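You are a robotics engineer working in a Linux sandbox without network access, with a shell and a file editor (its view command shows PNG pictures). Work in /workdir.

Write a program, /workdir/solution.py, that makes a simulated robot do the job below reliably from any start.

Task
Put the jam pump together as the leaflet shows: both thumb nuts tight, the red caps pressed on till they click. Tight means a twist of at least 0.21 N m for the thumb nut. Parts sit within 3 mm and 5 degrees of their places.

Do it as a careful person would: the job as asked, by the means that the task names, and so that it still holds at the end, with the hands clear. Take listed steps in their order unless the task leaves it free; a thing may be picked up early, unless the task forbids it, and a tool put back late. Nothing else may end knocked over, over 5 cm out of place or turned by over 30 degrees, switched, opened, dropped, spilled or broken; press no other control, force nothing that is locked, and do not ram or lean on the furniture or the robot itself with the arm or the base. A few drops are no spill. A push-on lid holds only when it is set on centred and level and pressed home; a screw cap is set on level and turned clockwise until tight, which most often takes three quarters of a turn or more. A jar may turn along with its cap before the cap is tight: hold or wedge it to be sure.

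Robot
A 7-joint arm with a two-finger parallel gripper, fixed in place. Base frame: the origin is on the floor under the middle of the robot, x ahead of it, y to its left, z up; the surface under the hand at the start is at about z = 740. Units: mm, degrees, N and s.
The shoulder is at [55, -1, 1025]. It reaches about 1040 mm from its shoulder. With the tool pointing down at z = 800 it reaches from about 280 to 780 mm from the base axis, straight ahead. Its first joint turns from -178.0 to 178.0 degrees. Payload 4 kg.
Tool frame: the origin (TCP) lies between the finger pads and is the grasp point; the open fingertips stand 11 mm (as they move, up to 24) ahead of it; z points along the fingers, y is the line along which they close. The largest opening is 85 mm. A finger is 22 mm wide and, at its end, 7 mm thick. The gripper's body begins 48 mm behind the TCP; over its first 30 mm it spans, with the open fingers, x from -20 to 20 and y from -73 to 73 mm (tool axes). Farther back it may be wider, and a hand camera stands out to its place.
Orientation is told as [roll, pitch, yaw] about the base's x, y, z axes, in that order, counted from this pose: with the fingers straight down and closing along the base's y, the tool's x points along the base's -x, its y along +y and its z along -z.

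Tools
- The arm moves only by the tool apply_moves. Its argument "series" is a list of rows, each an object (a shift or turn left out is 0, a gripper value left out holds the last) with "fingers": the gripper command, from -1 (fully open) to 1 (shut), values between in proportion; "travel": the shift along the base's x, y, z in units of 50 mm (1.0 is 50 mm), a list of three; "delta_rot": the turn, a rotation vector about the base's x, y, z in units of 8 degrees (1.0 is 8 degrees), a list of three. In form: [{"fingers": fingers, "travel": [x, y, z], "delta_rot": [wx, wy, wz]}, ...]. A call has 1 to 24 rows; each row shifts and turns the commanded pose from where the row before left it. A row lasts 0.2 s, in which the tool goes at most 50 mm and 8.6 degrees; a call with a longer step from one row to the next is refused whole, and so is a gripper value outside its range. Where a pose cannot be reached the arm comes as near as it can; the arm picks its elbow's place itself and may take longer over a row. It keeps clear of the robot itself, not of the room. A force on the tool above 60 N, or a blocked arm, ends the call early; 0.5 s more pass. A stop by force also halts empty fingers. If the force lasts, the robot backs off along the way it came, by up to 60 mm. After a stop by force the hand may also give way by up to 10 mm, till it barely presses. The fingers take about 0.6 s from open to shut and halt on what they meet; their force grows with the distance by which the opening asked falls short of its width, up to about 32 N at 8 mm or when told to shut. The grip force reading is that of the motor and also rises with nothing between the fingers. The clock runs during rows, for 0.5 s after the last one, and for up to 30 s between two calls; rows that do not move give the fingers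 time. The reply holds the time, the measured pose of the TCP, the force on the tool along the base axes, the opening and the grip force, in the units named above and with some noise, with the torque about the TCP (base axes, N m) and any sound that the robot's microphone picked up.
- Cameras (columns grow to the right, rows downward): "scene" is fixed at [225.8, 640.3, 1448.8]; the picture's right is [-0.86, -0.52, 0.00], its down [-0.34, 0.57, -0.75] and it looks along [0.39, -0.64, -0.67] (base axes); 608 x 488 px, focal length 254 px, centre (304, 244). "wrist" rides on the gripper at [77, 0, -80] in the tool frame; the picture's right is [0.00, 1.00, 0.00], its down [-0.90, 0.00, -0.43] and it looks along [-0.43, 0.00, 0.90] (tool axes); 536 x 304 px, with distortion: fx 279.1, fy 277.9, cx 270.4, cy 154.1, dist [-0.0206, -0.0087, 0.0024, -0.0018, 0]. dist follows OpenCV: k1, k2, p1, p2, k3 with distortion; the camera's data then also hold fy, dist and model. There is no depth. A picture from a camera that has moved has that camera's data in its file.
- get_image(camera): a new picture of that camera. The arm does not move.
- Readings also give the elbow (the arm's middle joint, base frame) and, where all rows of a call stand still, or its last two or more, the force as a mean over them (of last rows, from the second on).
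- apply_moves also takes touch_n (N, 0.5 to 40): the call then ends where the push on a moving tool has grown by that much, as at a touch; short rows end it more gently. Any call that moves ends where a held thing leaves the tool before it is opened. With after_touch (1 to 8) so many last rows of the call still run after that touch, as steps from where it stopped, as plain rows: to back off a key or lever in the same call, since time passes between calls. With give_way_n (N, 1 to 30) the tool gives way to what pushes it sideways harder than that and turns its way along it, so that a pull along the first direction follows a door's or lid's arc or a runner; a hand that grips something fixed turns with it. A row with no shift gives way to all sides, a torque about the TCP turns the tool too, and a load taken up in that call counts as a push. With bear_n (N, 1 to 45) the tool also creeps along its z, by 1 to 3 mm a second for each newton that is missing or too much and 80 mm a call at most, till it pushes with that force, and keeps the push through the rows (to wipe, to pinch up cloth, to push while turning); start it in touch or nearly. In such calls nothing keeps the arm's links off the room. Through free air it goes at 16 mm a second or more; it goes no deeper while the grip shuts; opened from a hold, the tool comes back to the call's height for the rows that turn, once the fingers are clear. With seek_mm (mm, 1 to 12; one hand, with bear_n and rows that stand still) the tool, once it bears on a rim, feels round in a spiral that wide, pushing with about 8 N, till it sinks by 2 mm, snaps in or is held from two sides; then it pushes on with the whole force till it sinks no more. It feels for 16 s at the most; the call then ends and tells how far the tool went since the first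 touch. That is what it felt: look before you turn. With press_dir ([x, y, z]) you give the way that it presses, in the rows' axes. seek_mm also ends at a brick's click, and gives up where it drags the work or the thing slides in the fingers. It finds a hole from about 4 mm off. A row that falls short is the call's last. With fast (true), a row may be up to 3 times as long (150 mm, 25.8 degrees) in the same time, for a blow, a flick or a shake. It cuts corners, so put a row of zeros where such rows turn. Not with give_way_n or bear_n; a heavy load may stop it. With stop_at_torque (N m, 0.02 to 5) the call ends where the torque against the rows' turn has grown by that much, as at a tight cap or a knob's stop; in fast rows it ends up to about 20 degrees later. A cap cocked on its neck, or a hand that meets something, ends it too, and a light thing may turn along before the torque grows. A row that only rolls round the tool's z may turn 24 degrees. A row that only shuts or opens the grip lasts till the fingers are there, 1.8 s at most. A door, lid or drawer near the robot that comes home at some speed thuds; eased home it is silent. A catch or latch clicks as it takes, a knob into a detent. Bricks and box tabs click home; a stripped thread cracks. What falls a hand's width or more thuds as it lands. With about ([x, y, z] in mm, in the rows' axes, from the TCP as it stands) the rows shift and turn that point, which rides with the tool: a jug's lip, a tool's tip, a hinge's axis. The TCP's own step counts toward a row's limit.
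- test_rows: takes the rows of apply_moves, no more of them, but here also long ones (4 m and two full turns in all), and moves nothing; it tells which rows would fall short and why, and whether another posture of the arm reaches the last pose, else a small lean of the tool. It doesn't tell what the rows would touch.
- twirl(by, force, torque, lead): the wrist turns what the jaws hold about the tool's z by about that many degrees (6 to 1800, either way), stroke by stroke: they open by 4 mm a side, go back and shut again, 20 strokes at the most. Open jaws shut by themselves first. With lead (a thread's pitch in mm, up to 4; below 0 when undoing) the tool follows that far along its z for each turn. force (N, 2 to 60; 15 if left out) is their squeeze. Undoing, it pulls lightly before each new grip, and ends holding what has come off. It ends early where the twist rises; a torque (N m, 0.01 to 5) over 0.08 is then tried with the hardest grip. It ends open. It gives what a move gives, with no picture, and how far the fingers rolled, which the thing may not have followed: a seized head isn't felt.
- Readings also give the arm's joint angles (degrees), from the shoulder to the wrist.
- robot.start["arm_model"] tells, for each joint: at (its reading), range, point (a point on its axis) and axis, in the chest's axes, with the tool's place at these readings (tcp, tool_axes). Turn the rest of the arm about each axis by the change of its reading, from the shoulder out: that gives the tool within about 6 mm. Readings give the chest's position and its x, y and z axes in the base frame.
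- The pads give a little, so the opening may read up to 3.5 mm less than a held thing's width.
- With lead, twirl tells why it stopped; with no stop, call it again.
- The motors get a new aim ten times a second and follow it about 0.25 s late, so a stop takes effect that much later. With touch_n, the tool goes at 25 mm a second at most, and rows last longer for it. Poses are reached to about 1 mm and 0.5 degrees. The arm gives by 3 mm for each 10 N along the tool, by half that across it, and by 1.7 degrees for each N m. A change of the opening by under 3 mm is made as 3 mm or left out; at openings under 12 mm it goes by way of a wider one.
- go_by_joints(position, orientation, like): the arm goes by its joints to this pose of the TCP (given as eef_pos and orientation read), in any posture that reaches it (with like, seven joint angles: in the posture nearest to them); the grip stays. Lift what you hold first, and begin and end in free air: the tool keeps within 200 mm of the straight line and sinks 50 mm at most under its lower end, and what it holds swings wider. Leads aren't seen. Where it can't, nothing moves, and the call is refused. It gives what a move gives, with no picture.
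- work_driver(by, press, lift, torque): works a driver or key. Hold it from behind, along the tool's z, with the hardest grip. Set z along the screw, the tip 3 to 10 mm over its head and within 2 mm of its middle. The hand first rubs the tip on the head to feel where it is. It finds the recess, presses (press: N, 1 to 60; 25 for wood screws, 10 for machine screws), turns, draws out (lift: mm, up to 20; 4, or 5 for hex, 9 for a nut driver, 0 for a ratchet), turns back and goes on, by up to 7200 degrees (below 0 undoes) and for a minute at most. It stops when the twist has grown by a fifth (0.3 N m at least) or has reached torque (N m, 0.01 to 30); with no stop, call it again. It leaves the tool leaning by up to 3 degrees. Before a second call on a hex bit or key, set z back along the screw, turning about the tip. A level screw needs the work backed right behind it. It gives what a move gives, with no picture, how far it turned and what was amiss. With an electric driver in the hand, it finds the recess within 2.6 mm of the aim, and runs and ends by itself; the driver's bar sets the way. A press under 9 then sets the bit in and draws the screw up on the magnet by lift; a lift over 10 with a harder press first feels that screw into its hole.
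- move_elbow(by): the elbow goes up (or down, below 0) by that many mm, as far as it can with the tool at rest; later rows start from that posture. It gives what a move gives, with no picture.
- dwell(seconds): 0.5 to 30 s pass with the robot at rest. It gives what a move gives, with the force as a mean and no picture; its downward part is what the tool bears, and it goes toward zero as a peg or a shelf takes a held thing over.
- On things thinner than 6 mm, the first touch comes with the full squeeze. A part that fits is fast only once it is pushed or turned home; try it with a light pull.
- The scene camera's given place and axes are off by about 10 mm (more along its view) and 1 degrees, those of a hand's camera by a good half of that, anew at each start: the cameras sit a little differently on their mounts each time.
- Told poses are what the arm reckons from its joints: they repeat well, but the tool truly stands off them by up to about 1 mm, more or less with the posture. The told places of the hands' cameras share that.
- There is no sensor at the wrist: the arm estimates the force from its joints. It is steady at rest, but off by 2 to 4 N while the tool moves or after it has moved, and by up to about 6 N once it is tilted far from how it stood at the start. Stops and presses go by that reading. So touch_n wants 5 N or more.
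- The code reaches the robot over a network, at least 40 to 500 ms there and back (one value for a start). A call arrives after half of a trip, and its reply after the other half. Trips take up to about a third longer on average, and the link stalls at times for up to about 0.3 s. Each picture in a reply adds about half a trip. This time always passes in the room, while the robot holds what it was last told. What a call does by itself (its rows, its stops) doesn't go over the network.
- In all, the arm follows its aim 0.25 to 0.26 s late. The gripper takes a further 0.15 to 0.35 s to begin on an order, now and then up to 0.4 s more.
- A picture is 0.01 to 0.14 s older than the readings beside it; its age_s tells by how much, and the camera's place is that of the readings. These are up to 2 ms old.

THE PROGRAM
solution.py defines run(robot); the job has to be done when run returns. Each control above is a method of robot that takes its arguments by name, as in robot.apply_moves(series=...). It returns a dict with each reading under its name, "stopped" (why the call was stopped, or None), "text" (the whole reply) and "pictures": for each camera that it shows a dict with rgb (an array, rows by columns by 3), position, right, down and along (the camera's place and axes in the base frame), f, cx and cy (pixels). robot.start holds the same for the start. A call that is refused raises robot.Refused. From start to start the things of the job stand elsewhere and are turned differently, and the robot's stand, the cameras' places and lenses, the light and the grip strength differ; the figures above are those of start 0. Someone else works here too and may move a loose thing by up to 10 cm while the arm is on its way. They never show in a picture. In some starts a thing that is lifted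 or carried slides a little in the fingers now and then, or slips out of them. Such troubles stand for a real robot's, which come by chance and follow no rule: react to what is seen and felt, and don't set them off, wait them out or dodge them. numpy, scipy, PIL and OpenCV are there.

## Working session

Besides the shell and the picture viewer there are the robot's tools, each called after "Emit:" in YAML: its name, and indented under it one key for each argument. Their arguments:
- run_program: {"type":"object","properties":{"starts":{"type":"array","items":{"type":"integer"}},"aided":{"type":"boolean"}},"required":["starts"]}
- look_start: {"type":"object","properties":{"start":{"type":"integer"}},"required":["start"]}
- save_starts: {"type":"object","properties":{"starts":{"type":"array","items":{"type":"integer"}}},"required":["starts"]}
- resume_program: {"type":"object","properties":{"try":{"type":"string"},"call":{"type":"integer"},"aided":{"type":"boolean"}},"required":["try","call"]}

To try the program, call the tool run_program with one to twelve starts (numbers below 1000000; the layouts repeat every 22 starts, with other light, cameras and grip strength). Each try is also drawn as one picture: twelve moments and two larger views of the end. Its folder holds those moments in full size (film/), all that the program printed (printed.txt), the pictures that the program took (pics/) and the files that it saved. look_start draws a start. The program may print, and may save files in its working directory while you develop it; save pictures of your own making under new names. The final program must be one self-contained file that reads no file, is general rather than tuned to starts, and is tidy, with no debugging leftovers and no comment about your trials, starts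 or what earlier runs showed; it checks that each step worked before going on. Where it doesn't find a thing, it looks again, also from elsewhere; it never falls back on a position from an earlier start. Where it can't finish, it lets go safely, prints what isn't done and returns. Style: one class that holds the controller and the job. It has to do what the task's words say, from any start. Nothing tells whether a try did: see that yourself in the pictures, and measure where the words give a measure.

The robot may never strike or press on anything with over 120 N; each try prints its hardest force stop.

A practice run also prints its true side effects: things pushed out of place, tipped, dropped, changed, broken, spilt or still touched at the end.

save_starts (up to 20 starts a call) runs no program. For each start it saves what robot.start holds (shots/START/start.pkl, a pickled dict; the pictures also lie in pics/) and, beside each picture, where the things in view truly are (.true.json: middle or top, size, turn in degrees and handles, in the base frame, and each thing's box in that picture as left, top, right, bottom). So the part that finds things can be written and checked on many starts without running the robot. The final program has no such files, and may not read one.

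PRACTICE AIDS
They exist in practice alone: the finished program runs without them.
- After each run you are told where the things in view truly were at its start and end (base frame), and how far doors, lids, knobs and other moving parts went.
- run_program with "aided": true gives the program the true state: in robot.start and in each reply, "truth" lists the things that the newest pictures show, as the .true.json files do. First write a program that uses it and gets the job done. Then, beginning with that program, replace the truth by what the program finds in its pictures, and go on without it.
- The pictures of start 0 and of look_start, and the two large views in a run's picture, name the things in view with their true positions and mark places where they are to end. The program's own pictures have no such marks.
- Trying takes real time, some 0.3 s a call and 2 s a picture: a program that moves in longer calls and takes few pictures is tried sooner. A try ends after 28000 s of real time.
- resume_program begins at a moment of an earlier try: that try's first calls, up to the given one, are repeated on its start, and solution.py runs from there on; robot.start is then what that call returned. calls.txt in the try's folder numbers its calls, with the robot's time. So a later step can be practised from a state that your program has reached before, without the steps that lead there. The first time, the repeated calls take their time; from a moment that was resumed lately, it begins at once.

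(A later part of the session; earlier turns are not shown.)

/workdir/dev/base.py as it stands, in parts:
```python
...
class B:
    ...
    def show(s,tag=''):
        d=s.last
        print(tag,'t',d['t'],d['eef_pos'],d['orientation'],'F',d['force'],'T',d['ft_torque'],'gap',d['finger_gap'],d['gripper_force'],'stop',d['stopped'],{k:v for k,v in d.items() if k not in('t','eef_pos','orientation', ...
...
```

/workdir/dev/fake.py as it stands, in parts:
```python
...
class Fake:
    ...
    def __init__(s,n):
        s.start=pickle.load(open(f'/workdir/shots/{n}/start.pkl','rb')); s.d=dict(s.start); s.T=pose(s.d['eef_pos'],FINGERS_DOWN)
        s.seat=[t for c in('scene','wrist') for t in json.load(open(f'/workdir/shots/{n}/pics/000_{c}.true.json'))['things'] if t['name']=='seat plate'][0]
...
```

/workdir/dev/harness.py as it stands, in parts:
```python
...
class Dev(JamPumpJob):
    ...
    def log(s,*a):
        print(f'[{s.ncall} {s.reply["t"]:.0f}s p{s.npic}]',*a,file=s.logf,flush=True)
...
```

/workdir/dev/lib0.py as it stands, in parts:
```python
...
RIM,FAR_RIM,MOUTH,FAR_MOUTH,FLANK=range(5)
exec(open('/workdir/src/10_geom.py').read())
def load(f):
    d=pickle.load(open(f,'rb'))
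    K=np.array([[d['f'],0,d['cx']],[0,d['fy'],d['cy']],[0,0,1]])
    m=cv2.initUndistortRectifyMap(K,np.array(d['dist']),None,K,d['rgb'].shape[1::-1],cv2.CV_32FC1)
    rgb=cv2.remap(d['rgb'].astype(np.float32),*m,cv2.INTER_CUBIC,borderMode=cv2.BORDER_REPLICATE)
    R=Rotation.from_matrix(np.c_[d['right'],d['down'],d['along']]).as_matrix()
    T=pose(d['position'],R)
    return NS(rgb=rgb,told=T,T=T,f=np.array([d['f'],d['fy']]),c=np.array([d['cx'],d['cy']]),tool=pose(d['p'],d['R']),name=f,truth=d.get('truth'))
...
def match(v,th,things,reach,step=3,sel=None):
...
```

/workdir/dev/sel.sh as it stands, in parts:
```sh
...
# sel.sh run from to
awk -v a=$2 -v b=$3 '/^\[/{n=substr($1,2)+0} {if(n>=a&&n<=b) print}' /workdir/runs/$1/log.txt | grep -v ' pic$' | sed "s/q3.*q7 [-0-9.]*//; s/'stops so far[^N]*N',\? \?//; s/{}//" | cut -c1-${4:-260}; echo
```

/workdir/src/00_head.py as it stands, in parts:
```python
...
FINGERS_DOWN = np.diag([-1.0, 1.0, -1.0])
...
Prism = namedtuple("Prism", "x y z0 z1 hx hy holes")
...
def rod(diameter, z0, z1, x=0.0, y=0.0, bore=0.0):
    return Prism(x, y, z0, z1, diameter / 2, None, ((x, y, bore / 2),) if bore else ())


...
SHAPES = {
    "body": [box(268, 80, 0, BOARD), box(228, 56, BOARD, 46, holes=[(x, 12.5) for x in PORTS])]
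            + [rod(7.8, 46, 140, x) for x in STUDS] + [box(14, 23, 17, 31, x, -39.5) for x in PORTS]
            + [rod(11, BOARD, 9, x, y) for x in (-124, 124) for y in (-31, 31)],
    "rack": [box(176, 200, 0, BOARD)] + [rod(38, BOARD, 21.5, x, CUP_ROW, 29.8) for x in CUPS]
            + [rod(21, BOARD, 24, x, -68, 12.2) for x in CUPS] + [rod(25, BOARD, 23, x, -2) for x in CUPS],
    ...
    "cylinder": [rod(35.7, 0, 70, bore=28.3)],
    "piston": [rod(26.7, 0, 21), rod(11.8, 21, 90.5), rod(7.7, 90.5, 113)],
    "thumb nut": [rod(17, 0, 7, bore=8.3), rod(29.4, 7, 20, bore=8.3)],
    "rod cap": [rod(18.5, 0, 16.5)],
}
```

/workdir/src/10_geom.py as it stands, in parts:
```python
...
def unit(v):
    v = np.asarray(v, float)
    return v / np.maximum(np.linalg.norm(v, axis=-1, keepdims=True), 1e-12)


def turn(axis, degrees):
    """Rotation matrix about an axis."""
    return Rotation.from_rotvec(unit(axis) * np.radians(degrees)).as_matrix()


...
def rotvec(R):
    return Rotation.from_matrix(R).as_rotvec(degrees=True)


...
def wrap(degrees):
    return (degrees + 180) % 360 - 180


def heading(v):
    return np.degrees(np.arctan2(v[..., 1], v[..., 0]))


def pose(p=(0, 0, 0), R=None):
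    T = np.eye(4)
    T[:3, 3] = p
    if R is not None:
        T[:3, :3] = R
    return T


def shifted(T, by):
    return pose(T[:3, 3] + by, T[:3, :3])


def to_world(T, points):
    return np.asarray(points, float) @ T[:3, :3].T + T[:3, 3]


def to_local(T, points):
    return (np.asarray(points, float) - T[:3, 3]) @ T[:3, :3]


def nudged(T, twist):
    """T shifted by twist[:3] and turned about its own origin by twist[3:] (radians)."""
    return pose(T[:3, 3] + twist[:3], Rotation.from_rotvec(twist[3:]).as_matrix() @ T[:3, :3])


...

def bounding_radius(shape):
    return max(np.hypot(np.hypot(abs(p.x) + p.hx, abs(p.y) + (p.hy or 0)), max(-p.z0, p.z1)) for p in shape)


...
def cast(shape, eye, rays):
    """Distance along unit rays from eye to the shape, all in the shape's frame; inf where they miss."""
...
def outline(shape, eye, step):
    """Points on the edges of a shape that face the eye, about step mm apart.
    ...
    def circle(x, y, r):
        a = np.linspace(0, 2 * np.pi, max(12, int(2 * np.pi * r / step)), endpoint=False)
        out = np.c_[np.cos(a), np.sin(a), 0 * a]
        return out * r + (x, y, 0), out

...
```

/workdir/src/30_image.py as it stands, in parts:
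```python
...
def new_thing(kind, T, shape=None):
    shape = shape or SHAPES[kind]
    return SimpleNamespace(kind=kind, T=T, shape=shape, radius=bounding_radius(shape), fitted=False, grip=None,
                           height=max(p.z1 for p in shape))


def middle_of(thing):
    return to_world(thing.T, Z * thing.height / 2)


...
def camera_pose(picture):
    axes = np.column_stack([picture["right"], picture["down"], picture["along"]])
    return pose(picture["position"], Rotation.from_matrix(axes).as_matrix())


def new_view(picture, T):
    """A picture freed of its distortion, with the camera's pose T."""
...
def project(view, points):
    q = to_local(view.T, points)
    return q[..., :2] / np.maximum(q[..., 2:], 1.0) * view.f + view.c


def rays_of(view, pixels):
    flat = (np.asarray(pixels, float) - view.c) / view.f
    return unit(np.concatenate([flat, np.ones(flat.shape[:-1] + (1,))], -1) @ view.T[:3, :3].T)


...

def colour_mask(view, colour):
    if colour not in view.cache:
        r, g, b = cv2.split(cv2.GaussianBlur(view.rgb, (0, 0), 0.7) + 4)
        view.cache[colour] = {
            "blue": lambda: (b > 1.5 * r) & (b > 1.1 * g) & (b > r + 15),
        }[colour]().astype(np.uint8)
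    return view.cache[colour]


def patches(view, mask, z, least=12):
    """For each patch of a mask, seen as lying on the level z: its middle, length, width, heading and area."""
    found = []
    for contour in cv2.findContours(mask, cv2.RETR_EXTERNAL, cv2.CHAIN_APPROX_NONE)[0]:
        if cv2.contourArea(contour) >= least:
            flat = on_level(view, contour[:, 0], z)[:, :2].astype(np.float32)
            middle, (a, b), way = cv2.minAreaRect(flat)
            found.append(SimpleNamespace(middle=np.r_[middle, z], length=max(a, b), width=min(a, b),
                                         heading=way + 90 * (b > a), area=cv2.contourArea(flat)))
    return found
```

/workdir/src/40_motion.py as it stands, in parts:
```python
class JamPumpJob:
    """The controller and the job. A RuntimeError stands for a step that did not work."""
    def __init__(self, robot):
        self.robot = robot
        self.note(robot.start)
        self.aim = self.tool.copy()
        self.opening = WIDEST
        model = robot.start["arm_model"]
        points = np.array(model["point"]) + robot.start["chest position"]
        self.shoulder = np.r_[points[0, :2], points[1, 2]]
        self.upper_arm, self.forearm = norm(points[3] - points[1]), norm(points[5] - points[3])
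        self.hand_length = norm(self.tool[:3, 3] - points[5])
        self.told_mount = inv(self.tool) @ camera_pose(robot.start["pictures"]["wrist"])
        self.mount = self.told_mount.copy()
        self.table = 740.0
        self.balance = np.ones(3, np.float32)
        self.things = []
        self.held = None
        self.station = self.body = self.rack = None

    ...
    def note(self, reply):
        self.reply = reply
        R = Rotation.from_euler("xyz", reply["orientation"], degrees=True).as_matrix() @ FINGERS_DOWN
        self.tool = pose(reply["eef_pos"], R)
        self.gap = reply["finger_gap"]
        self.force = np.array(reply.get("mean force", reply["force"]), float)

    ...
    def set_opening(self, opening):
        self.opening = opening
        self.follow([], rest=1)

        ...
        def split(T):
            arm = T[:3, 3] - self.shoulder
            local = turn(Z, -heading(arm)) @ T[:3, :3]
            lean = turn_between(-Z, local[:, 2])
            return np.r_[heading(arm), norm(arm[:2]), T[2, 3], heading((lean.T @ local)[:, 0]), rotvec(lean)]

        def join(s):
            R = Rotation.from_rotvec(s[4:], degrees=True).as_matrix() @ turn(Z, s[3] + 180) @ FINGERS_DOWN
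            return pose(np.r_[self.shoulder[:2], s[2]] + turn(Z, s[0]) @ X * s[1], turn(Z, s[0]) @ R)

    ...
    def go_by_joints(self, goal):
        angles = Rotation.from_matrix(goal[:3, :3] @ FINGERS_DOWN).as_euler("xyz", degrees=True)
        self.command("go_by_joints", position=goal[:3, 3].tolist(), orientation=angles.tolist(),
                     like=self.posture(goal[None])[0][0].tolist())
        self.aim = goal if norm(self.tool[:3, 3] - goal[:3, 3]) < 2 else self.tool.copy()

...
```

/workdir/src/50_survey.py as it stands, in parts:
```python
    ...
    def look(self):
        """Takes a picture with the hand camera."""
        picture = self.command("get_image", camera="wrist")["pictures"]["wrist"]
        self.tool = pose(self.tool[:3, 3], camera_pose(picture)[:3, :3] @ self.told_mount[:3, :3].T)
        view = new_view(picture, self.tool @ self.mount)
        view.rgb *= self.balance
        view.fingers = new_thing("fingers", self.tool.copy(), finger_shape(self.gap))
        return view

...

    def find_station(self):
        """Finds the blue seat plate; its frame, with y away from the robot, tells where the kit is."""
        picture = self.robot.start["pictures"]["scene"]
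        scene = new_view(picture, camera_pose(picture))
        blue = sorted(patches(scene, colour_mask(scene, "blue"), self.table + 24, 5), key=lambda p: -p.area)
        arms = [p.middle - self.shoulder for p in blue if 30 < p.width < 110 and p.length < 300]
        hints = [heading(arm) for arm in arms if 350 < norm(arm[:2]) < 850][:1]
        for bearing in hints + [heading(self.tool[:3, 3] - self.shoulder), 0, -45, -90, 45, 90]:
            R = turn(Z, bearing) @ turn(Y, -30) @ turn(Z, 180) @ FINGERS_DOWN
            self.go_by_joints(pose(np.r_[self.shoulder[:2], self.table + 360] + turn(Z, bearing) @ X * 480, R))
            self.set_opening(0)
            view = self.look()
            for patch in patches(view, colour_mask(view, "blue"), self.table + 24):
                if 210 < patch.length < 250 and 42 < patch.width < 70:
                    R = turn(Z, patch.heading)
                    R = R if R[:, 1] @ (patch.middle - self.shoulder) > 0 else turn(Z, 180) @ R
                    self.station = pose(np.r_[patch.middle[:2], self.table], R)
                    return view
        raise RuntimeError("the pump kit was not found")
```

View /tmp/a.png

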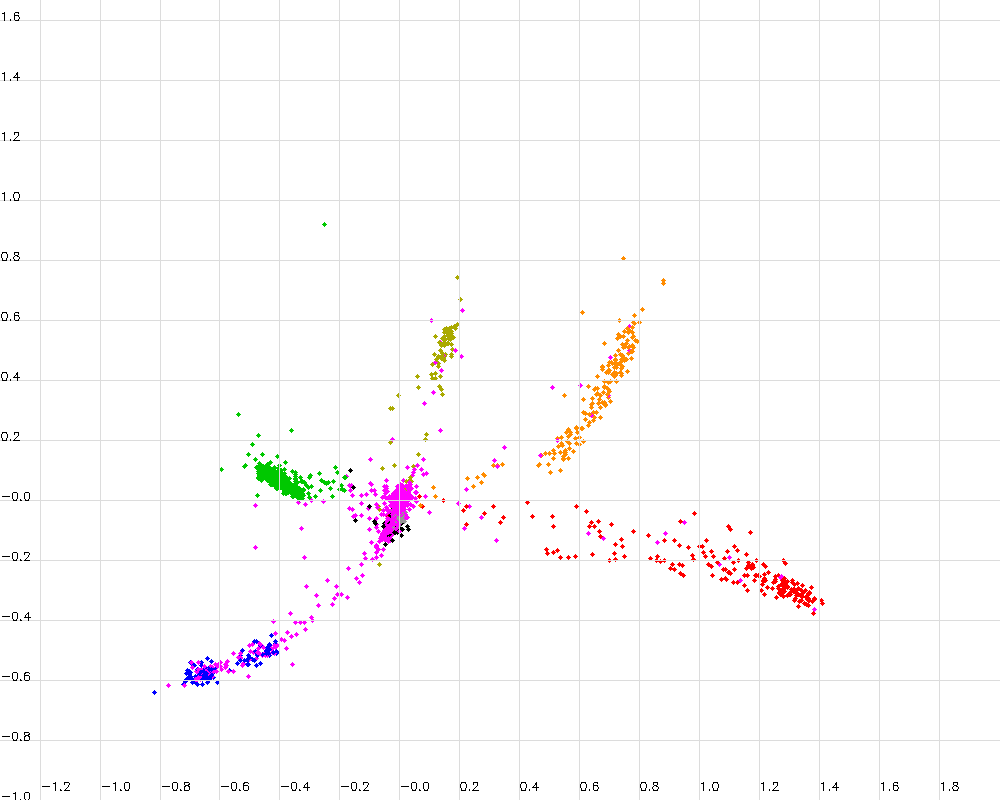

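```bash
cd /workdir && python3 - <<'EOF'
s=open('src/00_head.py').read()
s=s.replace('''    "rod cap": [rod(18.5, 0, 16.5)],
}
''','''    "rod cap": [rod(18.5, 0, 16.5), rod(8.2, 0, 1)],
}
COLOURS = {"seat plate": "blue", "check valve": "orange", "thumb nut": "brass", "yoke bar": "black",
           "rod cap": "red", "rack": "green", "mat": "green", "rest": "green"}
HUES = {"red": (-13, 17), "orange": (28, 24), "brass": (83, 27), "green": (168, 23), "blue": (220, 20)}
''').replace('''rod(11.8, 21, 90.5), rod(7.7, 90.5, 113)''','''rod(11.8, 21, 91), rod(7.7, 91, 112.5)''')
open('src/00_head.py','w').write(s)
s=open('src/30_image.py').read()
a=s.index('def colour_mask'); b=s.index('def patches')
s=s[:a]+'''def colour_mask(view, colour):
    """Where a picture that is balanced on the table has this colour."""
    if colour not in view.cache:
        rgb = cv2.GaussianBlur(view.rgb, (0, 0), 0.7) + 4
        chroma = -np.diff(np.log(rgb), axis=2)
        if colour == "black":
            mask = (rgb.mean(2) < 0.5 * np.percentile(rgb, 65)) & (norm(chroma, axis=2) < 0.27)
        else:
            hue, spread = HUES[colour]
            mask = (np.abs(wrap(heading(chroma) - hue)) < spread) & (norm(chroma, axis=2) > 0.24)
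        view.cache[colour] = mask.astype(np.uint8)
    return view.cache[colour]


def table_balance(rgb):
    """Gains that turn the table, which fills most of the picture, into a middle grey."""
    pixels = np.asarray(rgb, np.float32).reshape(-1, 3)
    low, high = np.percentile(pixels.sum(1), (45, 90))
    return 150 / np.maximum(np.median(pixels[(pixels.sum(1) >= low) & (pixels.sum(1) <= high)], 0), 1)


'''+s[b:]+'''

def grown(image, pixels):
    return cv2.dilate(image, cv2.getStructuringElement(cv2.MORPH_ELLIPSE, (2 * pixels + 1,) * 2))


def thin_edges(view):
    """The picture's edges, one pixel wide, as cosine and sine of twice the angle of their normals."""
    if "edges" not in view.cache:
        tone = np.log(cv2.GaussianBlur(view.rgb, (0, 0), 0.8) + 25)
        gx, gy = cv2.Scharr(tone, -1, 1, 0) / 32, cv2.Scharr(tone, -1, 0, 1) / 32
        doubled = np.dstack([(gx * gx - gy * gy).sum(2), 2 * (gx * gy).sum(2)])
        strength, way = np.sqrt(norm(doubled, axis=2)), np.radians(heading(doubled)) / 2
        rows, columns = np.indices(strength.shape, np.float32)
        weight = np.clip((strength - 0.008 - 1.5 * np.median(strength)) / 0.03, 0, 1)
        for s in (1, -1):
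            weight *= strength >= cv2.remap(strength, columns + s * np.cos(way), rows + s * np.sin(way), 1)
        view.cache["edges"] = (unit(doubled) * weight[..., None]).astype(np.float32)
    return view.cache["edges"]


def spread_edges(edges, blur):
    field = cv2.GaussianBlur(edges, (0, 0), blur) * np.float32(2.7 * blur)
    return field / np.maximum(norm(field, axis=2, keepdims=True), 1)


def render(view, things, table):
    """For each pixel: its ray, how far it gets, and the index of the thing that it meets (-1: the table)."""
    eye, rays = view.T[:3, 3], rays_of(view, np.dstack(np.meshgrid(*map(np.arange, view.size))))
    depth = (table - eye[2]) / np.minimum(rays[..., 2], -0.05)
    owner = np.full(depth.shape, -1)
    for index, thing in enumerate(things):
        for p in thing.shape:
            corners = product((p.x - p.hx, p.x + p.hx), (p.y - (p.hy or p.hx), p.y + (p.hy or p.hx)), (p.z0, p.z1))
            pixels = project(view, to_world(thing.T, list(corners)))
            (left, top), (right, bottom) = np.clip([pixels.min(0), pixels.max(0) + 2], 0, view.size).astype(int)
            window = np.s_[top:bottom, left:right]
            hit = cast([p], to_local(thing.T, eye), rays[window].reshape(-1, 3) @ thing.T[:3, :3])
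            hit = hit.reshape(depth[window].shape)
            owner[window][hit < depth[window]] = index
            depth[window] = np.minimum(depth[window], hit)
    return rays, depth, owner


def own_edges(view, thing, step):
    """The edges of a thing that it does not hide itself: points, their pixels and their normals in the picture."""
    eye = to_local(thing.T, view.T[:3, 3])
    edges = outline(thing.shape, eye, step)
    sight = edges[:, :3] - eye
    edges = edges[cast(thing.shape, eye, unit(sight)) > norm(sight, axis=1) - 0.8]
    points = to_world(thing.T, edges[:, :3])
    pixels = project(view, points)
    along = unit(project(view, to_world(thing.T, edges[:, :3] + 0.1 * edges[:, 3:6])) - pixels)
    return points, pixels, along[:, ::-1] * (1, -1)


def in_sight(view, points, others):
    """Which points lie in the picture, hidden neither by the fingers nor by other things."""
    eye, pixels = view.T[:3, 3], project(view, points)
    seen = ((pixels > 4) & (pixels < view.size - 5)).all(1)
    rays, distance = unit(points - eye), norm(points - eye, axis=1)
    for other in (view.fingers, *others):
        near = seen & (norm(np.cross(other.T[:3, 3] - eye, rays), axis=1) < other.radius)
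        if near.any():
            seen[near] = cast(other.shape, to_local(other.T, eye), rays[near] @ other.T[:3, :3]) > distance[near] - 3
    return seen


def match_edges(view, thing, others, reach):
    """Looks, up to reach pixels to both sides of each visible edge of a thing, for the edge in the picture.

    Gives the points, their offsets and weights, and by how many pixels a shift of a point moves its edge.
    """
    step = 3 * norm(view.T[:3, 3] - middle_of(thing)) / view.f[0]
    points, pixels, normals = own_edges(view, thing, step)
    seen = in_sight(view, points, [other for other in others if other is not thing])
    points, pixels, normals = points[seen], pixels[seen], normals[seen]
    if not seen.any():
        return points, np.zeros(0), np.zeros(0), points
    across = np.arange(-reach - 1.5, reach + 1.6, 0.5)
    lines = (pixels[:, None] + across[:, None] * normals[:, None]).astype(np.float32)
    along = (normals[:, None, ::-1] * (1, -1)).astype(np.float32)
    profile = sum(cv2.remap(view.rgb, lines + s * along, None, cv2.INTER_CUBIC, borderMode=cv2.BORDER_REPLICATE)
                  for s in (-1, 0, 1)) / 3
    slope, across = norm(profile[:, 4:] - profile[:, :-4], axis=2), across[3:-3]
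    peaks = slope[:, 1:-1] * (slope[:, 1:-1] >= slope[:, 2:]) * (slope[:, 1:-1] > slope[:, :-2])
    best = (np.sqrt(peaks) * np.exp(-0.5 * (across / reach) ** 2)).argmax(1)
    before, peak, after = (slope[np.arange(len(best)), best + k] for k in range(3))
    weights = np.clip((peak - 8) / 30, 0, 1) * (peaks.max(1) > 0)
    offsets = (across[best] + 0.25 * (before - after) / np.minimum(before - 2 * peak + after, -1e-3)) * (weights > 0)
    q, scaled = to_local(view.T, points), normals * view.f
    gains = np.c_[scaled, -(scaled * q[:, :2]).sum(1) / q[:, 2]] / q[:, 2:] @ view.T[:3, :3].T
    return points, offsets, weights / (1 + (offsets / (0.35 * reach)) ** 2), gains


def freedom(shifts=(), turns=()):
    """Ways in which a fit may move a thing: vectors as long as the likely shift (mm) or turn (degrees)."""
    return np.array([np.r_[s, 0, 0, 0] for s in shifts] + [np.r_[0, 0, 0, np.radians(t)] for t in turns]).T


def fit(thing, views, others, ways, reaches=(4, 2.5, 1.5, 1.5), pivot=None):
    """Moves a thing, in the given ways about a pivot, until its edges lie on those in the pictures."""
    frame = pose(middle_of(thing) if pivot is None else pivot)
    start, amounts = inv(frame) @ thing.T, np.zeros(ways.shape[1])
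    for reach in reaches:
        centre = frame[:3, 3] + (ways @ amounts)[:3]
        stiffness, pull = np.eye(len(amounts)), -amounts
        for view in views:
            points, offsets, weights, gains = match_edges(view, thing, others, reach)
            J = np.c_[gains, np.cross(points - centre, gains)] @ ways
            stiffness, pull = stiffness + J.T @ (J * weights[:, None]), pull + J.T @ (weights * offsets)
        amounts = amounts + np.linalg.solve(stiffness, pull)
        thing.T = nudged(frame, ways @ amounts) @ start
'''
open('src/30_image.py','w').write(s)
EOF
cat > dev/off.py <<'EOF'
# offline helpers: load saved pictures into a job without robot
import glob,pickle,sys,time,re
exec(''.join(open(f).read() for f in sorted(glob.glob('/workdir/src/*.py'))))
np.set_printoptions(suppress=True,precision=2,linewidth=200)
class NoRobot:
    class Refused(Exception): pass
def rundir(n): return glob.glob(f'/workdir/runs/00[89]_start{n}')[0] if isinstance(n,int) else '/workdir/runs/'+n
def job_for(n):
    r=NoRobot(); r.start=pickle.load(open(rundir(n)+'/start.pkl','rb')); j=JamPumpJob(r); j.dir=rundir(n); return j
def getview(j,i,state=False):
    d=pickle.load(open(f'{j.dir}/p{i:03d}.pkl','rb'))
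    if state:
        for k,v in d['state'].items(): setattr(j,k,v)
        for t in j.things: t.shape=[Prism(*p) for p in t.shape]
    j.robot.get_image=lambda camera:dict(pictures=dict(wrist=d)); j.note(d['reply']); v=j.look(); v.truth=d['truth']; return v
def overlay(v,things,sc=2,step=3,col=(255,0,255),crop=None):
    im=cv2.resize(np.clip(v.rgb,0,255).astype(np.uint8)[:,:,::-1],None,fx=sc,fy=sc,interpolation=cv2.INTER_CUBIC).copy()
    for th in things:
        P,px,_=own_edges(v,th,step*norm(v.T[:3,3]-middle_of(th))/280)
        for p in px[in_sight(v,P,[o for o in things if o is not th])]: cv2.circle(im,tuple(int(round(x)) for x in (p+.5)*sc-.5),1 if sc>1.9 else 0,col,-1)
    if crop is not None:
        c=(project(v,crop[0])*sc).astype(int); im=cv2.getRectSubPix(im,(crop[1],crop[1]),(float(c[0]),float(c[1])))
    return im
def mont(ims,cols,out='/tmp/a.png'):
    ims=list(ims)
    while len(ims)%cols: ims.append(ims[0]*0)
    cv2.imwrite(out,np.vstack([np.hstack(ims[i:i+cols]) for i in range(0,len(ims),cols)]))
def label(im,t): cv2.putText(im,str(t),(3,14),0,0.5,(0,255,255),1); return im
TRUE={}
for l in open('/workdir/dev/list.txt'):
    if l.startswith('=='): cur=TRUE.setdefault(int(l.split()[1]),[])
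    else:
        m=re.match(r'\s+([a-z ]+) (\[.*?\]) (\[.*?\]) (\S+) (\S+)',l)
        if m: cur.append((m[1],np.array(eval(m[2])),float(m[4]),float(m[5])))
EOF
cat > /tmp/mos.py <<'EOF'
exec(open('/workdir/dev/off.py').read())
ims=[]; allt={}
for n in range(22):
    j=job_for(n); V=[getview(j,i) for i in range(9)]; S=pickle.load(open(j.dir+'/p001.pkl','rb'))['state']['station']
    T=list(TRUE[n])
    for v in V:
        for t in v.truth:
            if not any(a[0]==t['name'] and norm(a[1]-t['centre'])<12 for a in T): T.append((t['name'],np.array(t['centre']),t['yaw'],t['tilt']))
    allt[n]=T; print(n,len([t for t in T if t[0] in SHAPES and t[0]!='leaflet']),[(t[0],to_local(S,t[1]).round(),round(wrap(t[2]-heading(S[:3,0])))) for t in T if t[0] not in SHAPES or t[0]=='leaflet'])
    u,w=np.meshgrid(np.arange(-700,100,2.5),np.arange(330,-460,-2.5)); P=to_world(S,np.dstack([u,w,0*u])); im=np.zeros(P.shape,np.float32)
    for i in (0,3,4,5):
        v=V[i]; ok=in_sight(v,P.reshape(-1,3),[]).reshape(u.shape); im[ok]=cv2.remap(v.rgb,project(v,P).astype(np.float32),None,1)[ok]
    im=im.clip(0,255).astype(np.uint8)[:,:,::-1].copy()
    for uu in (-400,-500): cv2.line(im,(int((uu+700)/2.5),0),(int((uu+700)/2.5),320),(255,255,255))
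    for ww in (0,150): cv2.line(im,(0,int((330-ww)/2.5)),(30,int((330-ww)/2.5)),(255,255,255))
    ims.append(label(im,n))
mont(ims,6); pickle.dump(allt,open('/workdir/dev/true.pkl','wb'))
EOF
python3 /tmp/mos.py
```

```text
0 17 [('parts board', array([263., -47.,   3.]), 3), ('peg board', array([-237.,  -73.,   12.]), 3), ('orange plug', array([-442., -136.,    7.]), -88), ('plate rest', array([ 2., 44.,  7.]), 0)]
1 17 [('plate rest', array([ 5., 50.,  7.]), 0), ('peg board', array([-264.,  -69.,   12.]), 6), ('orange plug', array([-454., -108.,    7.]), -91)]
2 17 [('parts board', array([281., -51.,   3.]), 4), ('peg board', array([-216.,  -80.,   12.]), 6), ('plate rest', array([ 4., 47.,  7.]), 0), ('orange plug', array([-423., -151.,    7.]), -86), ('green plug', array([-431.,  -69.,    7.]), 96)]
3 16 []
4 16 []
5 17 []
6 17 []
7 16 []
8 17 [('parts board', array([247., -51.,   3.]), 1), ('peg board', array([-250.,  -51.,   12.]), 0), ('green plug', array([-459.,  -19.,    7.]), 91), ('plate rest', array([ 2., 45.,  7.]), 0)]
9 16 []
10 17 [('peg board', array([-258.,  -80.,   12.]), 4)]
11 16 []
12 17 [('parts board', array([281., -64.,   3.]), -9), ('peg board', array([-232.,  -55.,   12.]), 0), ('plate rest', array([-1., 43.,  7.]), 0)]
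13 17 [('peg board', array([-260., -143.,   12.]), 1), ('plate rest', array([-3., 43.,  7.]), 0)]
14 16 []
15 17 [('peg board', array([-240.,  -65.,   12.]), 5)]
16 17 []
17 16 []
18 17 [('peg board', array([-255.,  -73.,   12.]), 1), ('plate rest', array([-6., 35.,  7.]), 1)]
19 16 []
20 16 []
21 16 []
```

View /tmp/a.png

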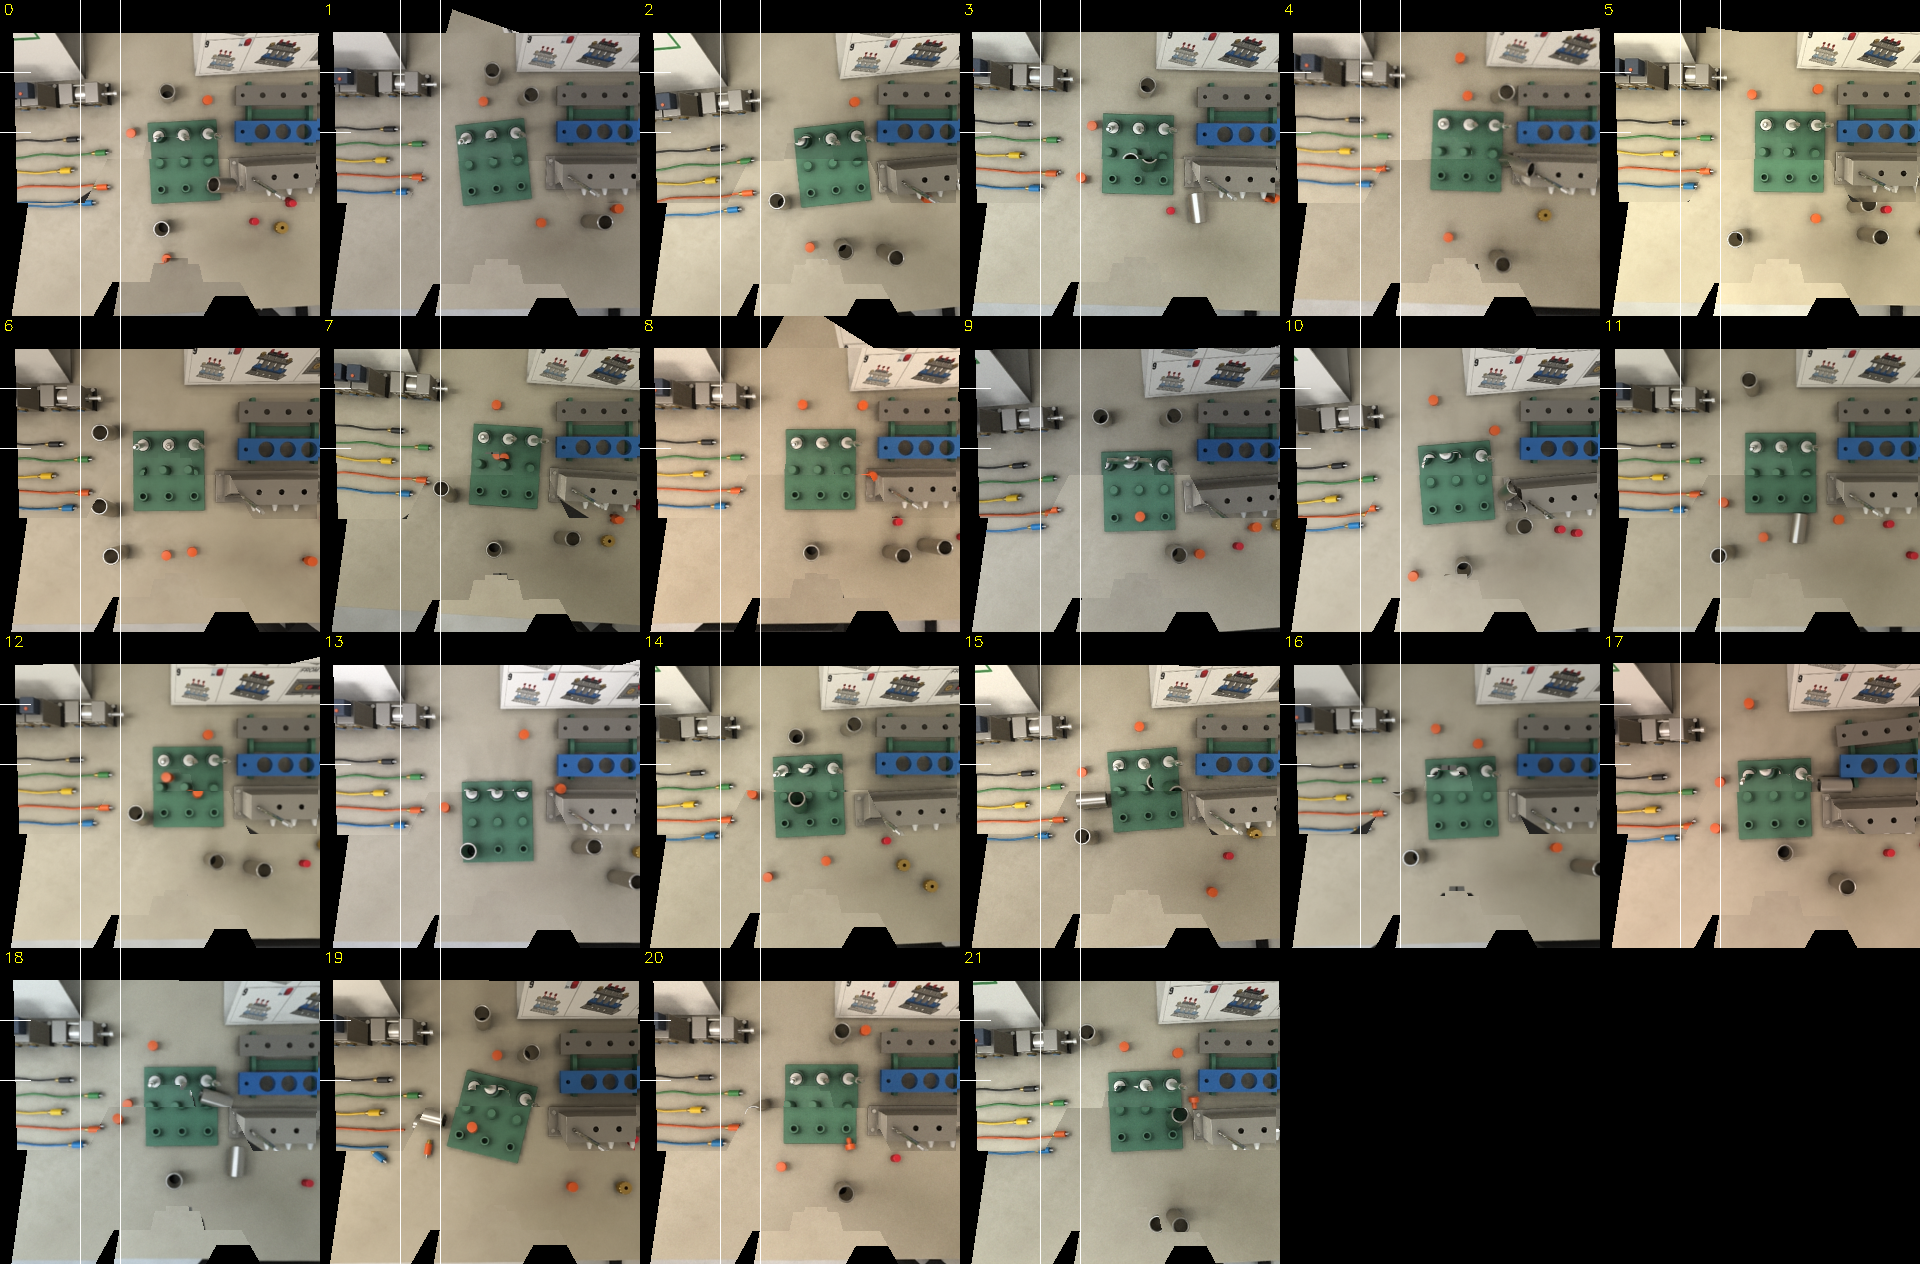

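```bash
cd /workdir && cat >> src/30_image.py <<'EOF'


def evidence(view, kind, known, table):
    """What a picture says about where a thing of this kind may be, once the known things are taken out."""
    rays, depth, owner = render(view, [*known, view.fingers], table)
    eye = view.T[:3, 3]
    explained = np.isin(owner, [len(known)] + [i for i, t in enumerate(known) if t.kind in (kind, "leaflet")])
    explained = explained.astype(np.uint8)
    coloured = colour_mask(view, COLOURS[kind]) * (1 - grown(explained, 2)) if kind in COLOURS else None
    for thing in known if coloured is None else ():
        points, pixels, _ = own_edges(view, thing, 1.5 * norm(eye - middle_of(thing)) / view.f[0])
        columns, rows = np.clip(np.round(pixels), 0, view.size - 1).astype(int).T
        seen = grown(depth, 1)[rows, columns] > norm(points - eye, axis=1) - 4
        explained[rows[seen], columns[seen]] = 1
    likely = np.ones_like(explained) if coloured is None else grown(coloured, 3)
    edges = thin_edges(view) * (likely * (1 - 0.8 * grown(explained, 1)))[..., None].astype(np.float32)
    cue = norm(edges, axis=2) > 0.5 if coloured is None else coloured > 0
    depth[[0, -1]], depth[:, [0, -1]] = 0, 0
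    cue &= depth > 0
    return SimpleNamespace(view=view, depth=depth, doubt=0.6 - 0.35 * likely, cues=eye + rays[cue] * depth[cue, None],
                           rough=spread_edges(edges, 2.0), sharp=spread_edges(edges, 0.9))


def support(thing, evidences, shifts=np.zeros((1, 3)), sharp=True):
    """For each shift of a thing: how well the pictures bear out its edges, and how much of them they show."""
    step = max(thing.radius / (25 if sharp else 12), 2 if sharp else 3)
    score, shown = np.zeros((2, len(shifts)))
    for e in evidences:
        points, _, normals = own_edges(e.view, thing, step)
        q = to_local(e.view.T, points).astype(np.float32) + (shifts @ e.view.T[:3, :3]).astype(np.float32)[:, None]
        columns, rows = (np.clip(q[..., k] / np.maximum(q[..., 2], 1) * e.view.f[k] + e.view.c[k] + 0.5,
                                 0, e.view.size[k] - 1).astype(int) for k in (0, 1))
        seen = e.depth[rows, columns] > np.sqrt(np.einsum("ijk,ijk->ij", q, q)) - 5
        doubled = np.c_[normals[:, 0] ** 2 - normals[:, 1] ** 2, 2 * normals[:, 0] * normals[:, 1]]
        agreement = np.einsum("ijk,jk->ij", (e.sharp if sharp else e.rough)[rows, columns], doubled)
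        score += ((agreement - e.doubt[rows, columns]) * seen).sum(1) * step
        shown += seen.sum(1) * step
    return score, shown


def is_round(thing):
    return thing.shape[0].hy is None


def attitudes(kind, leaning=False):
    """The ways in which a part can lie on a level surface, or lean on something."""
    def around(tilts, step, span=360, axis=Y):
        return [turn(Z, way) @ turn(axis, tilt) for tilt in tilts for way in np.arange(0, span, step)]

    if SHAPES[kind][0].hy is not None:
        return around((-12, 12), 4, 180) + around((90,), 4, 180, X) if leaning else around((0,), 3, 180)
    if kind == "cylinder":
        return around((14, 30, 45, 60, 75), 15) if leaning else [np.eye(3)] + around((90,), 10, 180)
    if kind == "piston":
        return around((8, 18, 30, 45, 60, 80, 110), 10) if leaning else [np.eye(3)] + around((96,), 8)
    return around((22, 45, 68, 112, 135, 158), 30) if leaning else around((0, 180), 360) + around((90,), 20)
EOF
python3 - <<'EOF'
s=open('/workdir/src/50_survey.py').read()
a=s.index('    def find_station')
s=s[:a]+'''    def find_station(self):
        """Finds the blue seat plate; its frame, with y away from the robot, tells where the kit is."""
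        picture = self.robot.start["pictures"]["scene"]
        scene = new_view(picture, camera_pose(picture))
        scene.rgb *= table_balance(scene.rgb)
        blue = sorted(patches(scene, colour_mask(scene, "blue"), self.table + 24, 5), key=lambda p: -p.area)
        arms = [p.middle - self.shoulder for p in blue if 30 < p.width < 110 and p.length < 300]
        hints = [heading(arm) for arm in arms if 350 < norm(arm[:2]) < 850][:1]
        for bearing in hints + [heading(self.tool[:3, 3] - self.shoulder), 0, -45, -90, 45, 90]:
            R = turn(Z, bearing) @ turn(Y, -30) @ turn(Z, 180) @ FINGERS_DOWN
            self.go_by_joints(pose(np.r_[self.shoulder[:2], self.table + 360] + turn(Z, bearing) @ X * 480, R))
            self.set_opening(0)
            self.balance = None
            view = self.look()
            for patch in patches(view, colour_mask(view, "blue"), self.table + 24):
                if 210 < patch.length < 250 and 42 < patch.width < 70:
                    R = turn(Z, patch.heading)
                    R = R if R[:, 1] @ (patch.middle - self.shoulder) > 0 else turn(Z, 180) @ R
                    self.station = pose(np.r_[patch.middle[:2], self.table], R)
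                    return view
        raise RuntimeError("the pump kit was not found")

    def calibrate(self, things, views, reaches):
        """Fits the camera's mount, the table's height and the places of things on it to the pictures."""
        spread = np.r_[6, 6, 6, np.radians((0.7, 0.7, 0.7)), 2, np.tile((20, 20, 0.2), len(things))]
        for reach in reaches:
            stiffness, pull = np.diag(spread ** -2.0), np.zeros(len(spread))
            for view, (i, thing) in product(views, enumerate(things)):
                points, offsets, weights, gains = match_edges(view, thing, self.things, reach)
                J, own = np.zeros((len(points), len(spread))), gains @ view.T[:3, :3]
                J[:, :7] = np.c_[-own, -np.cross(to_local(view.T, points), own), gains[:, 2]]
                J[:, 7 + 3 * i:10 + 3 * i] = np.c_[gains[:, :2], np.cross(points - thing.T[:3, 3], gains)[:, 2]]
                stiffness, pull = stiffness + J.T @ (J * weights[:, None]), pull + J.T @ (weights * offsets)
            step = np.linalg.solve(stiffness, pull)
            self.mount, self.table = self.mount @ nudged(np.eye(4), step[:6]), self.table + step[6]
            for thing, (x, y, spin) in zip(things, step[7:].reshape(-1, 3)):
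                thing.T = nudged(thing.T, np.array([x, y, step[6], 0, 0, spin]))
            for view in views:
                view.T = view.fingers.T @ self.mount
        self.station = pose(np.r_[things[0].T[:2, 3], self.table], things[0].T[:3, :3])

    def find_fixture(self, kind, views, near, reach, R=np.eye(3)):
        """Finds a thing that stands on the table about in line with the kit, within reach of a place in it."""
        evidences = [evidence(view, kind, self.things, self.table) for view in views]
        shifts, found = grid(reach, 5), []
        for spin in np.arange(-21, 22, 3):
            thing = new_thing(kind, self.station @ pose((*near, 0), turn(Z, spin) @ R))
            score = support(thing, evidences, shifts, sharp=False)[0]
            thing.T, thing.score = shifted(thing.T, shifts[score.argmax()]), score.max()
            found.append(thing)
        thing = max(found, key=lambda t: t.score)
        fit(thing, views, self.things, ON_LEVEL)
        self.things.append(thing)
        return thing

    def read_kit(self, views):
        seat = new_thing("seat plate", self.station @ pose(Z * 14))
        self.things = [seat]
        self.calibrate([seat], views, (9, 7, 5, 4, 3, 2))
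        self.rack = self.find_fixture("rack", views[::2], (-250, -80), 100)
        self.body = self.find_fixture("body", views[::2], (0, -100), 60)
        self.calibrate([seat, self.rack, self.body], views, (3, 2, 1.5, 1.5))
        self.find_fixture("mat", views[:4], (260, -60), 90)
        self.find_fixture("rest", views[::2], (0, 45), 30)
        self.find_fixture("leaflet", views, (0, 160), 60, turn(X, 50))
'''
s=s.replace('''        view.rgb *= self.balance
''','''        self.balance = table_balance(view.rgb) if self.balance is None else self.balance
        view.rgb *= self.balance
''')
open('/workdir/src/50_survey.py','w').write(s)
s=open('/workdir/src/30_image.py').read()
s=s.replace('''def fit(thing''','''ON_LEVEL = freedom((20 * X, 20 * Y), (10 * Z,))
FREE = freedom(20 * np.eye(3), 20 * np.eye(3))


def fit(thing''')
open('/workdir/src/30_image.py','w').write(s)
s=open('/workdir/src/10_geom.py').read()
s=s.replace('''def bounding_radius''','''def grid(radius, step):
    """Level shifts that fill a circle."""
    ticks = np.arange(-int(radius / step), int(radius / step) + 1) * step
    return np.array([(x, y, 0.0) for x, y in product(ticks, ticks) if np.hypot(x, y) <= radius])


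def bounding_radius''')
open('/workdir/src/10_geom.py','w').write(s)
s=open('/workdir/src/40_motion.py').read()
s=s.replace("self.balance = np.ones(3, np.float32)","self.balance = None")
open('/workdir/src/40_motion.py','w').write(s)
EOF
cat > /tmp/t1.py <<'EOF'
exec(open('/workdir/dev/off.py').read())
ims=[]
for n in eval(sys.argv[1]):
    j=job_for(n); V=[getview(j,i) for i in range(9)]; j.station=pickle.load(open(j.dir+'/p001.pkl','rb'))['state']['station']
    t=time.time(); j.read_kit(V); M=inv(j.told_mount)@j.mount
    print(n,round(time.time()-t,1),'mount',j.mount[:3,3],rotvec(M[:3,:3]),'table',round(j.table,2),[(t.kind[:4],*to_local(j.station,t.T[:3,3])[:2].round().astype(int).tolist(),round(wrap(heading(t.T[:3,0])-heading(j.station[:3,0]))),round(t.score)) for t in j.things[1:]])
    ims+=[label(overlay(V[i],j.things,1.2),n) for i in (0,5,8)]
mont(ims[:15],3)
EOF
python3 /tmp/t1.py 'range(22)'
```

```text
0 7.3 mount [ 80.03   3.96 -91.85] [-0.19 -0.04  0.03] table 741.14 [('rack', -238, -74, 3, 2682), ('body', 14, -101, 3, 2873), ('mat', 261, -48, 3, 1380), ('rest', 0, 43, 0, 229), ('leaf', 8, 155, 3, 1348)]
1 8.0 mount [ 85.48   2.78 -88.61] [-0.02  0.21  0.14] table 740.59 [('rack', -269, -74, 6, 3431), ('body', 0, -101, 0, 3721), ('mat', 245, -14, -1, 1322), ('rest', -1, 43, 0, 187), ('leaf', -6, 154, 0, 1297)]
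2 8.0 mount [ 79.93   2.91 -81.81] [-0.16  0.03  0.44] table 739.73 [('rack', -219, -83, 6, 4392), ('body', 30, -103, 5, 3633), ('mat', 278, -51, 4, 980), ('rest', 0, 43, 0, 412), ('leaf', 9, 152, 5, 1327)]
3 7.4 mount [ 77.47   1.11 -80.65] [-0.49 -0.03 -0.66] table 740.5 [('rack', -256, -52, -1, 2917), ('body', -6, -99, -1, 2836), ('mat', 232, -40, 6, 1080), ('rest', 0, 43, 0, 354), ('leaf', 2, 157, -1, 1243)]
4 7.7 mount [ 85.51   2.81 -79.02] [-0.28  0.12  0.21] table 740.79 [('rack', -233, -47, -1, 2179), ('body', 16, -95, -2, 2628), ('mat', 275, -37, -8, 996), ('rest', -1, 43, 0, 206), ('leaf', 19, 157, -3, 1261)]
5 7.8 mount [ 77.55  -0.8  -86.75] [ 0.27 -0.13  0.32] table 740.12 [('rack', -227, -51, 0, 3928), ('body', 23, -93, 0, 2729), ('mat', 255, -76, -6, 1501), ('rest', 0, 43, 0, 395), ('leaf', -4, 153, -2, 1435)]
6 7.5 mount [ 76.25  -0.26 -82.27] [-0.71 -0.15 -0.04] table 741.65 [('rack', -277, -56, 1, 2351), ('body', -29, -93, 1, 3613), ('mat', 216, -48, 4, 1275), ('rest', 0, 44, 0, 320), ('leaf', -25, 162, 1, 1221)]
7 6.9 mount [ 79.95  -4.35 -94.32] [-0.35  0.5   0.07] table 741.26 [('rack', -235, -46, -3, 2750), ('body', 9, -102, -4, 2264), ('mat', 242, -63, 10, 1486), ('rest', 0, 44, 0, 255), ('leaf', 26, 153, -4, 1399)]
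8 7.8 mount [ 82.41  -8.61 -82.06] [-0.65  0.9   0.44] table 740.87 [('rack', -252, -54, 0, 3660), ('body', -1, -93, 0, 2341), ('mat', 245, -51, 1, 1279), ('rest', -1, 43, 0, 172), ('leaf', 32, 152, 3, 1239)]
9 7.9 mount [ 75.67  -0.77 -80.97] [ 0.21  0.43 -0.68] table 740.33 [('rack', -255, -102, 0, 2303), ('body', -11, -107, 4, 2246), ('mat', 236, -49, 4, 851), ('rest', 0, 43, 0, 304), ('leaf', -27, 147, 4, 1329)]
10 7.7 mount [ 75.88  -3.7  -72.09] [0.52 0.68 0.39] table 739.24 [('rack', -261, -86, 4, 3698), ('body', -9, -107, 4, 2293), ('mat', 222, -60, 0, 1235), ('rest', -1, 43, 0, 271), ('leaf', -26, 148, 4, 1271)]
11 7.9 mount [ 86.72   1.65 -76.73] [ 0.03 -0.05  0.  ] table 740.69 [('rack', -250, -61, 0, 3245), ('body', 0, -101, 0, 3558), ('mat', 253, -50, 0, 1147), ('rest', 0, 43, 0, 284), ('leaf', 0, 154, 0, 1356)]
12 7.4 mount [ 78.13  -2.89 -86.6 ] [ 0.15  0.2  -0.08] table 740.84 [('rack', -231, -55, 0, 3694), ('body', 20, -94, 0, 2849), ('mat', 282, -64, -9, 891), ('rest', 0, 43, 0, 234), ('leaf', -57, 153, 0, 1104)]
13 7.3 mount [ 80.09  -2.46 -85.16] [-0.23 -0.15 -0.04] table 742.17 [('rack', -257, -142, 1, 3180), ('body', 0, -101, 0, 2650), ('mat', 252, -19, -5, 918), ('rest', -1, 43, 0, 294), ('leaf', -39, 143, 0, 1364)]
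14 7.4 mount [ 82.47   0.09 -88.02] [ 0.24 -0.07  0.16] table 741.58 [('rack', -277, -80, 3, 3041), ('body', -25, -108, 3, 2363), ('mat', 223, -57, 3, 1284), ('rest', -1, 43, 0, 127), ('leaf', -35, 147, 3, 1394)]
15 7.5 mount [ 76.96  -1.52 -86.43] [-0.12 -0.12 -0.28] table 739.84 [('rack', -237, -64, 5, 3526), ('body', 6, -100, 4, 3447), ('mat', 276, -18, 15, 1190), ('rest', 0, 43, 0, 222), ('leaf', -3, 156, 4, 1334)]
16 8.1 mount [ 74.04   1.21 -86.91] [-0.4  -0.44  0.03] table 740.7 [('rack', -246, -83, 3, 3214), ('body', 6, -98, 2, 1994), ('mat', 254, -50, 2, 1195), ('rest', 0, 42, 0, 202), ('leaf', -2, 157, 2, 1319)]
17 8.3 mount [ 72.74  -0.15 -69.5 ] [-0.97 -0.32  0.6 ] table 739.79 [('rack', -263, -85, 2, 3830), ('body', -11, -115, 2, 3164), ('mat', 224, -146, 7, 230), ('rest', -6, 36, 6, -421), ('leaf', -21, 139, 2, 1327)]
18 8.3 mount [ 72.24  -4.66 -75.81] [-0.79 -0.24 -0.74] table 739.9 [('rack', -250, -61, 0, 3031), ('body', 0, -101, 0, 2120), ('mat', 269, -30, 10, 772), ('rest', -1, 42, 0, 246), ('leaf', 55, 146, 1, 1007)]
19 7.3 mount [ 70.74   2.26 -71.56] [0.31 0.55 0.34] table 740.87 [('rack', -271, -88, -14, 3488), ('body', 0, -101, 0, 3939), ('mat', 276, -45, -4, 1149), ('rest', 0, 43, 0, 157), ('leaf', 8, 154, 0, 1226)]
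20 7.6 mount [ 72.08  -0.12 -74.08] [-0.28  0.11  0.62] table 741.34 [('rack', -250, -61, 0, 2718), ('body', 0, -101, 0, 2929), ('mat', 246, 12, -9, 1255), ('rest', -1, 43, 0, 253), ('leaf', -7, 152, 0, 1272)]
21 8.0 mount [ 78.03   2.24 -75.47] [ 0.57 -0.33  0.12] table 740.66 [('rack', -237, -77, 3, 3110), ('body', 15, -106, 3, 3629), ('mat', 263, -40, 3, 1356), ('rest', 0, 44, 0, 359), ('leaf', 0, 150, 3, 1326)]
```

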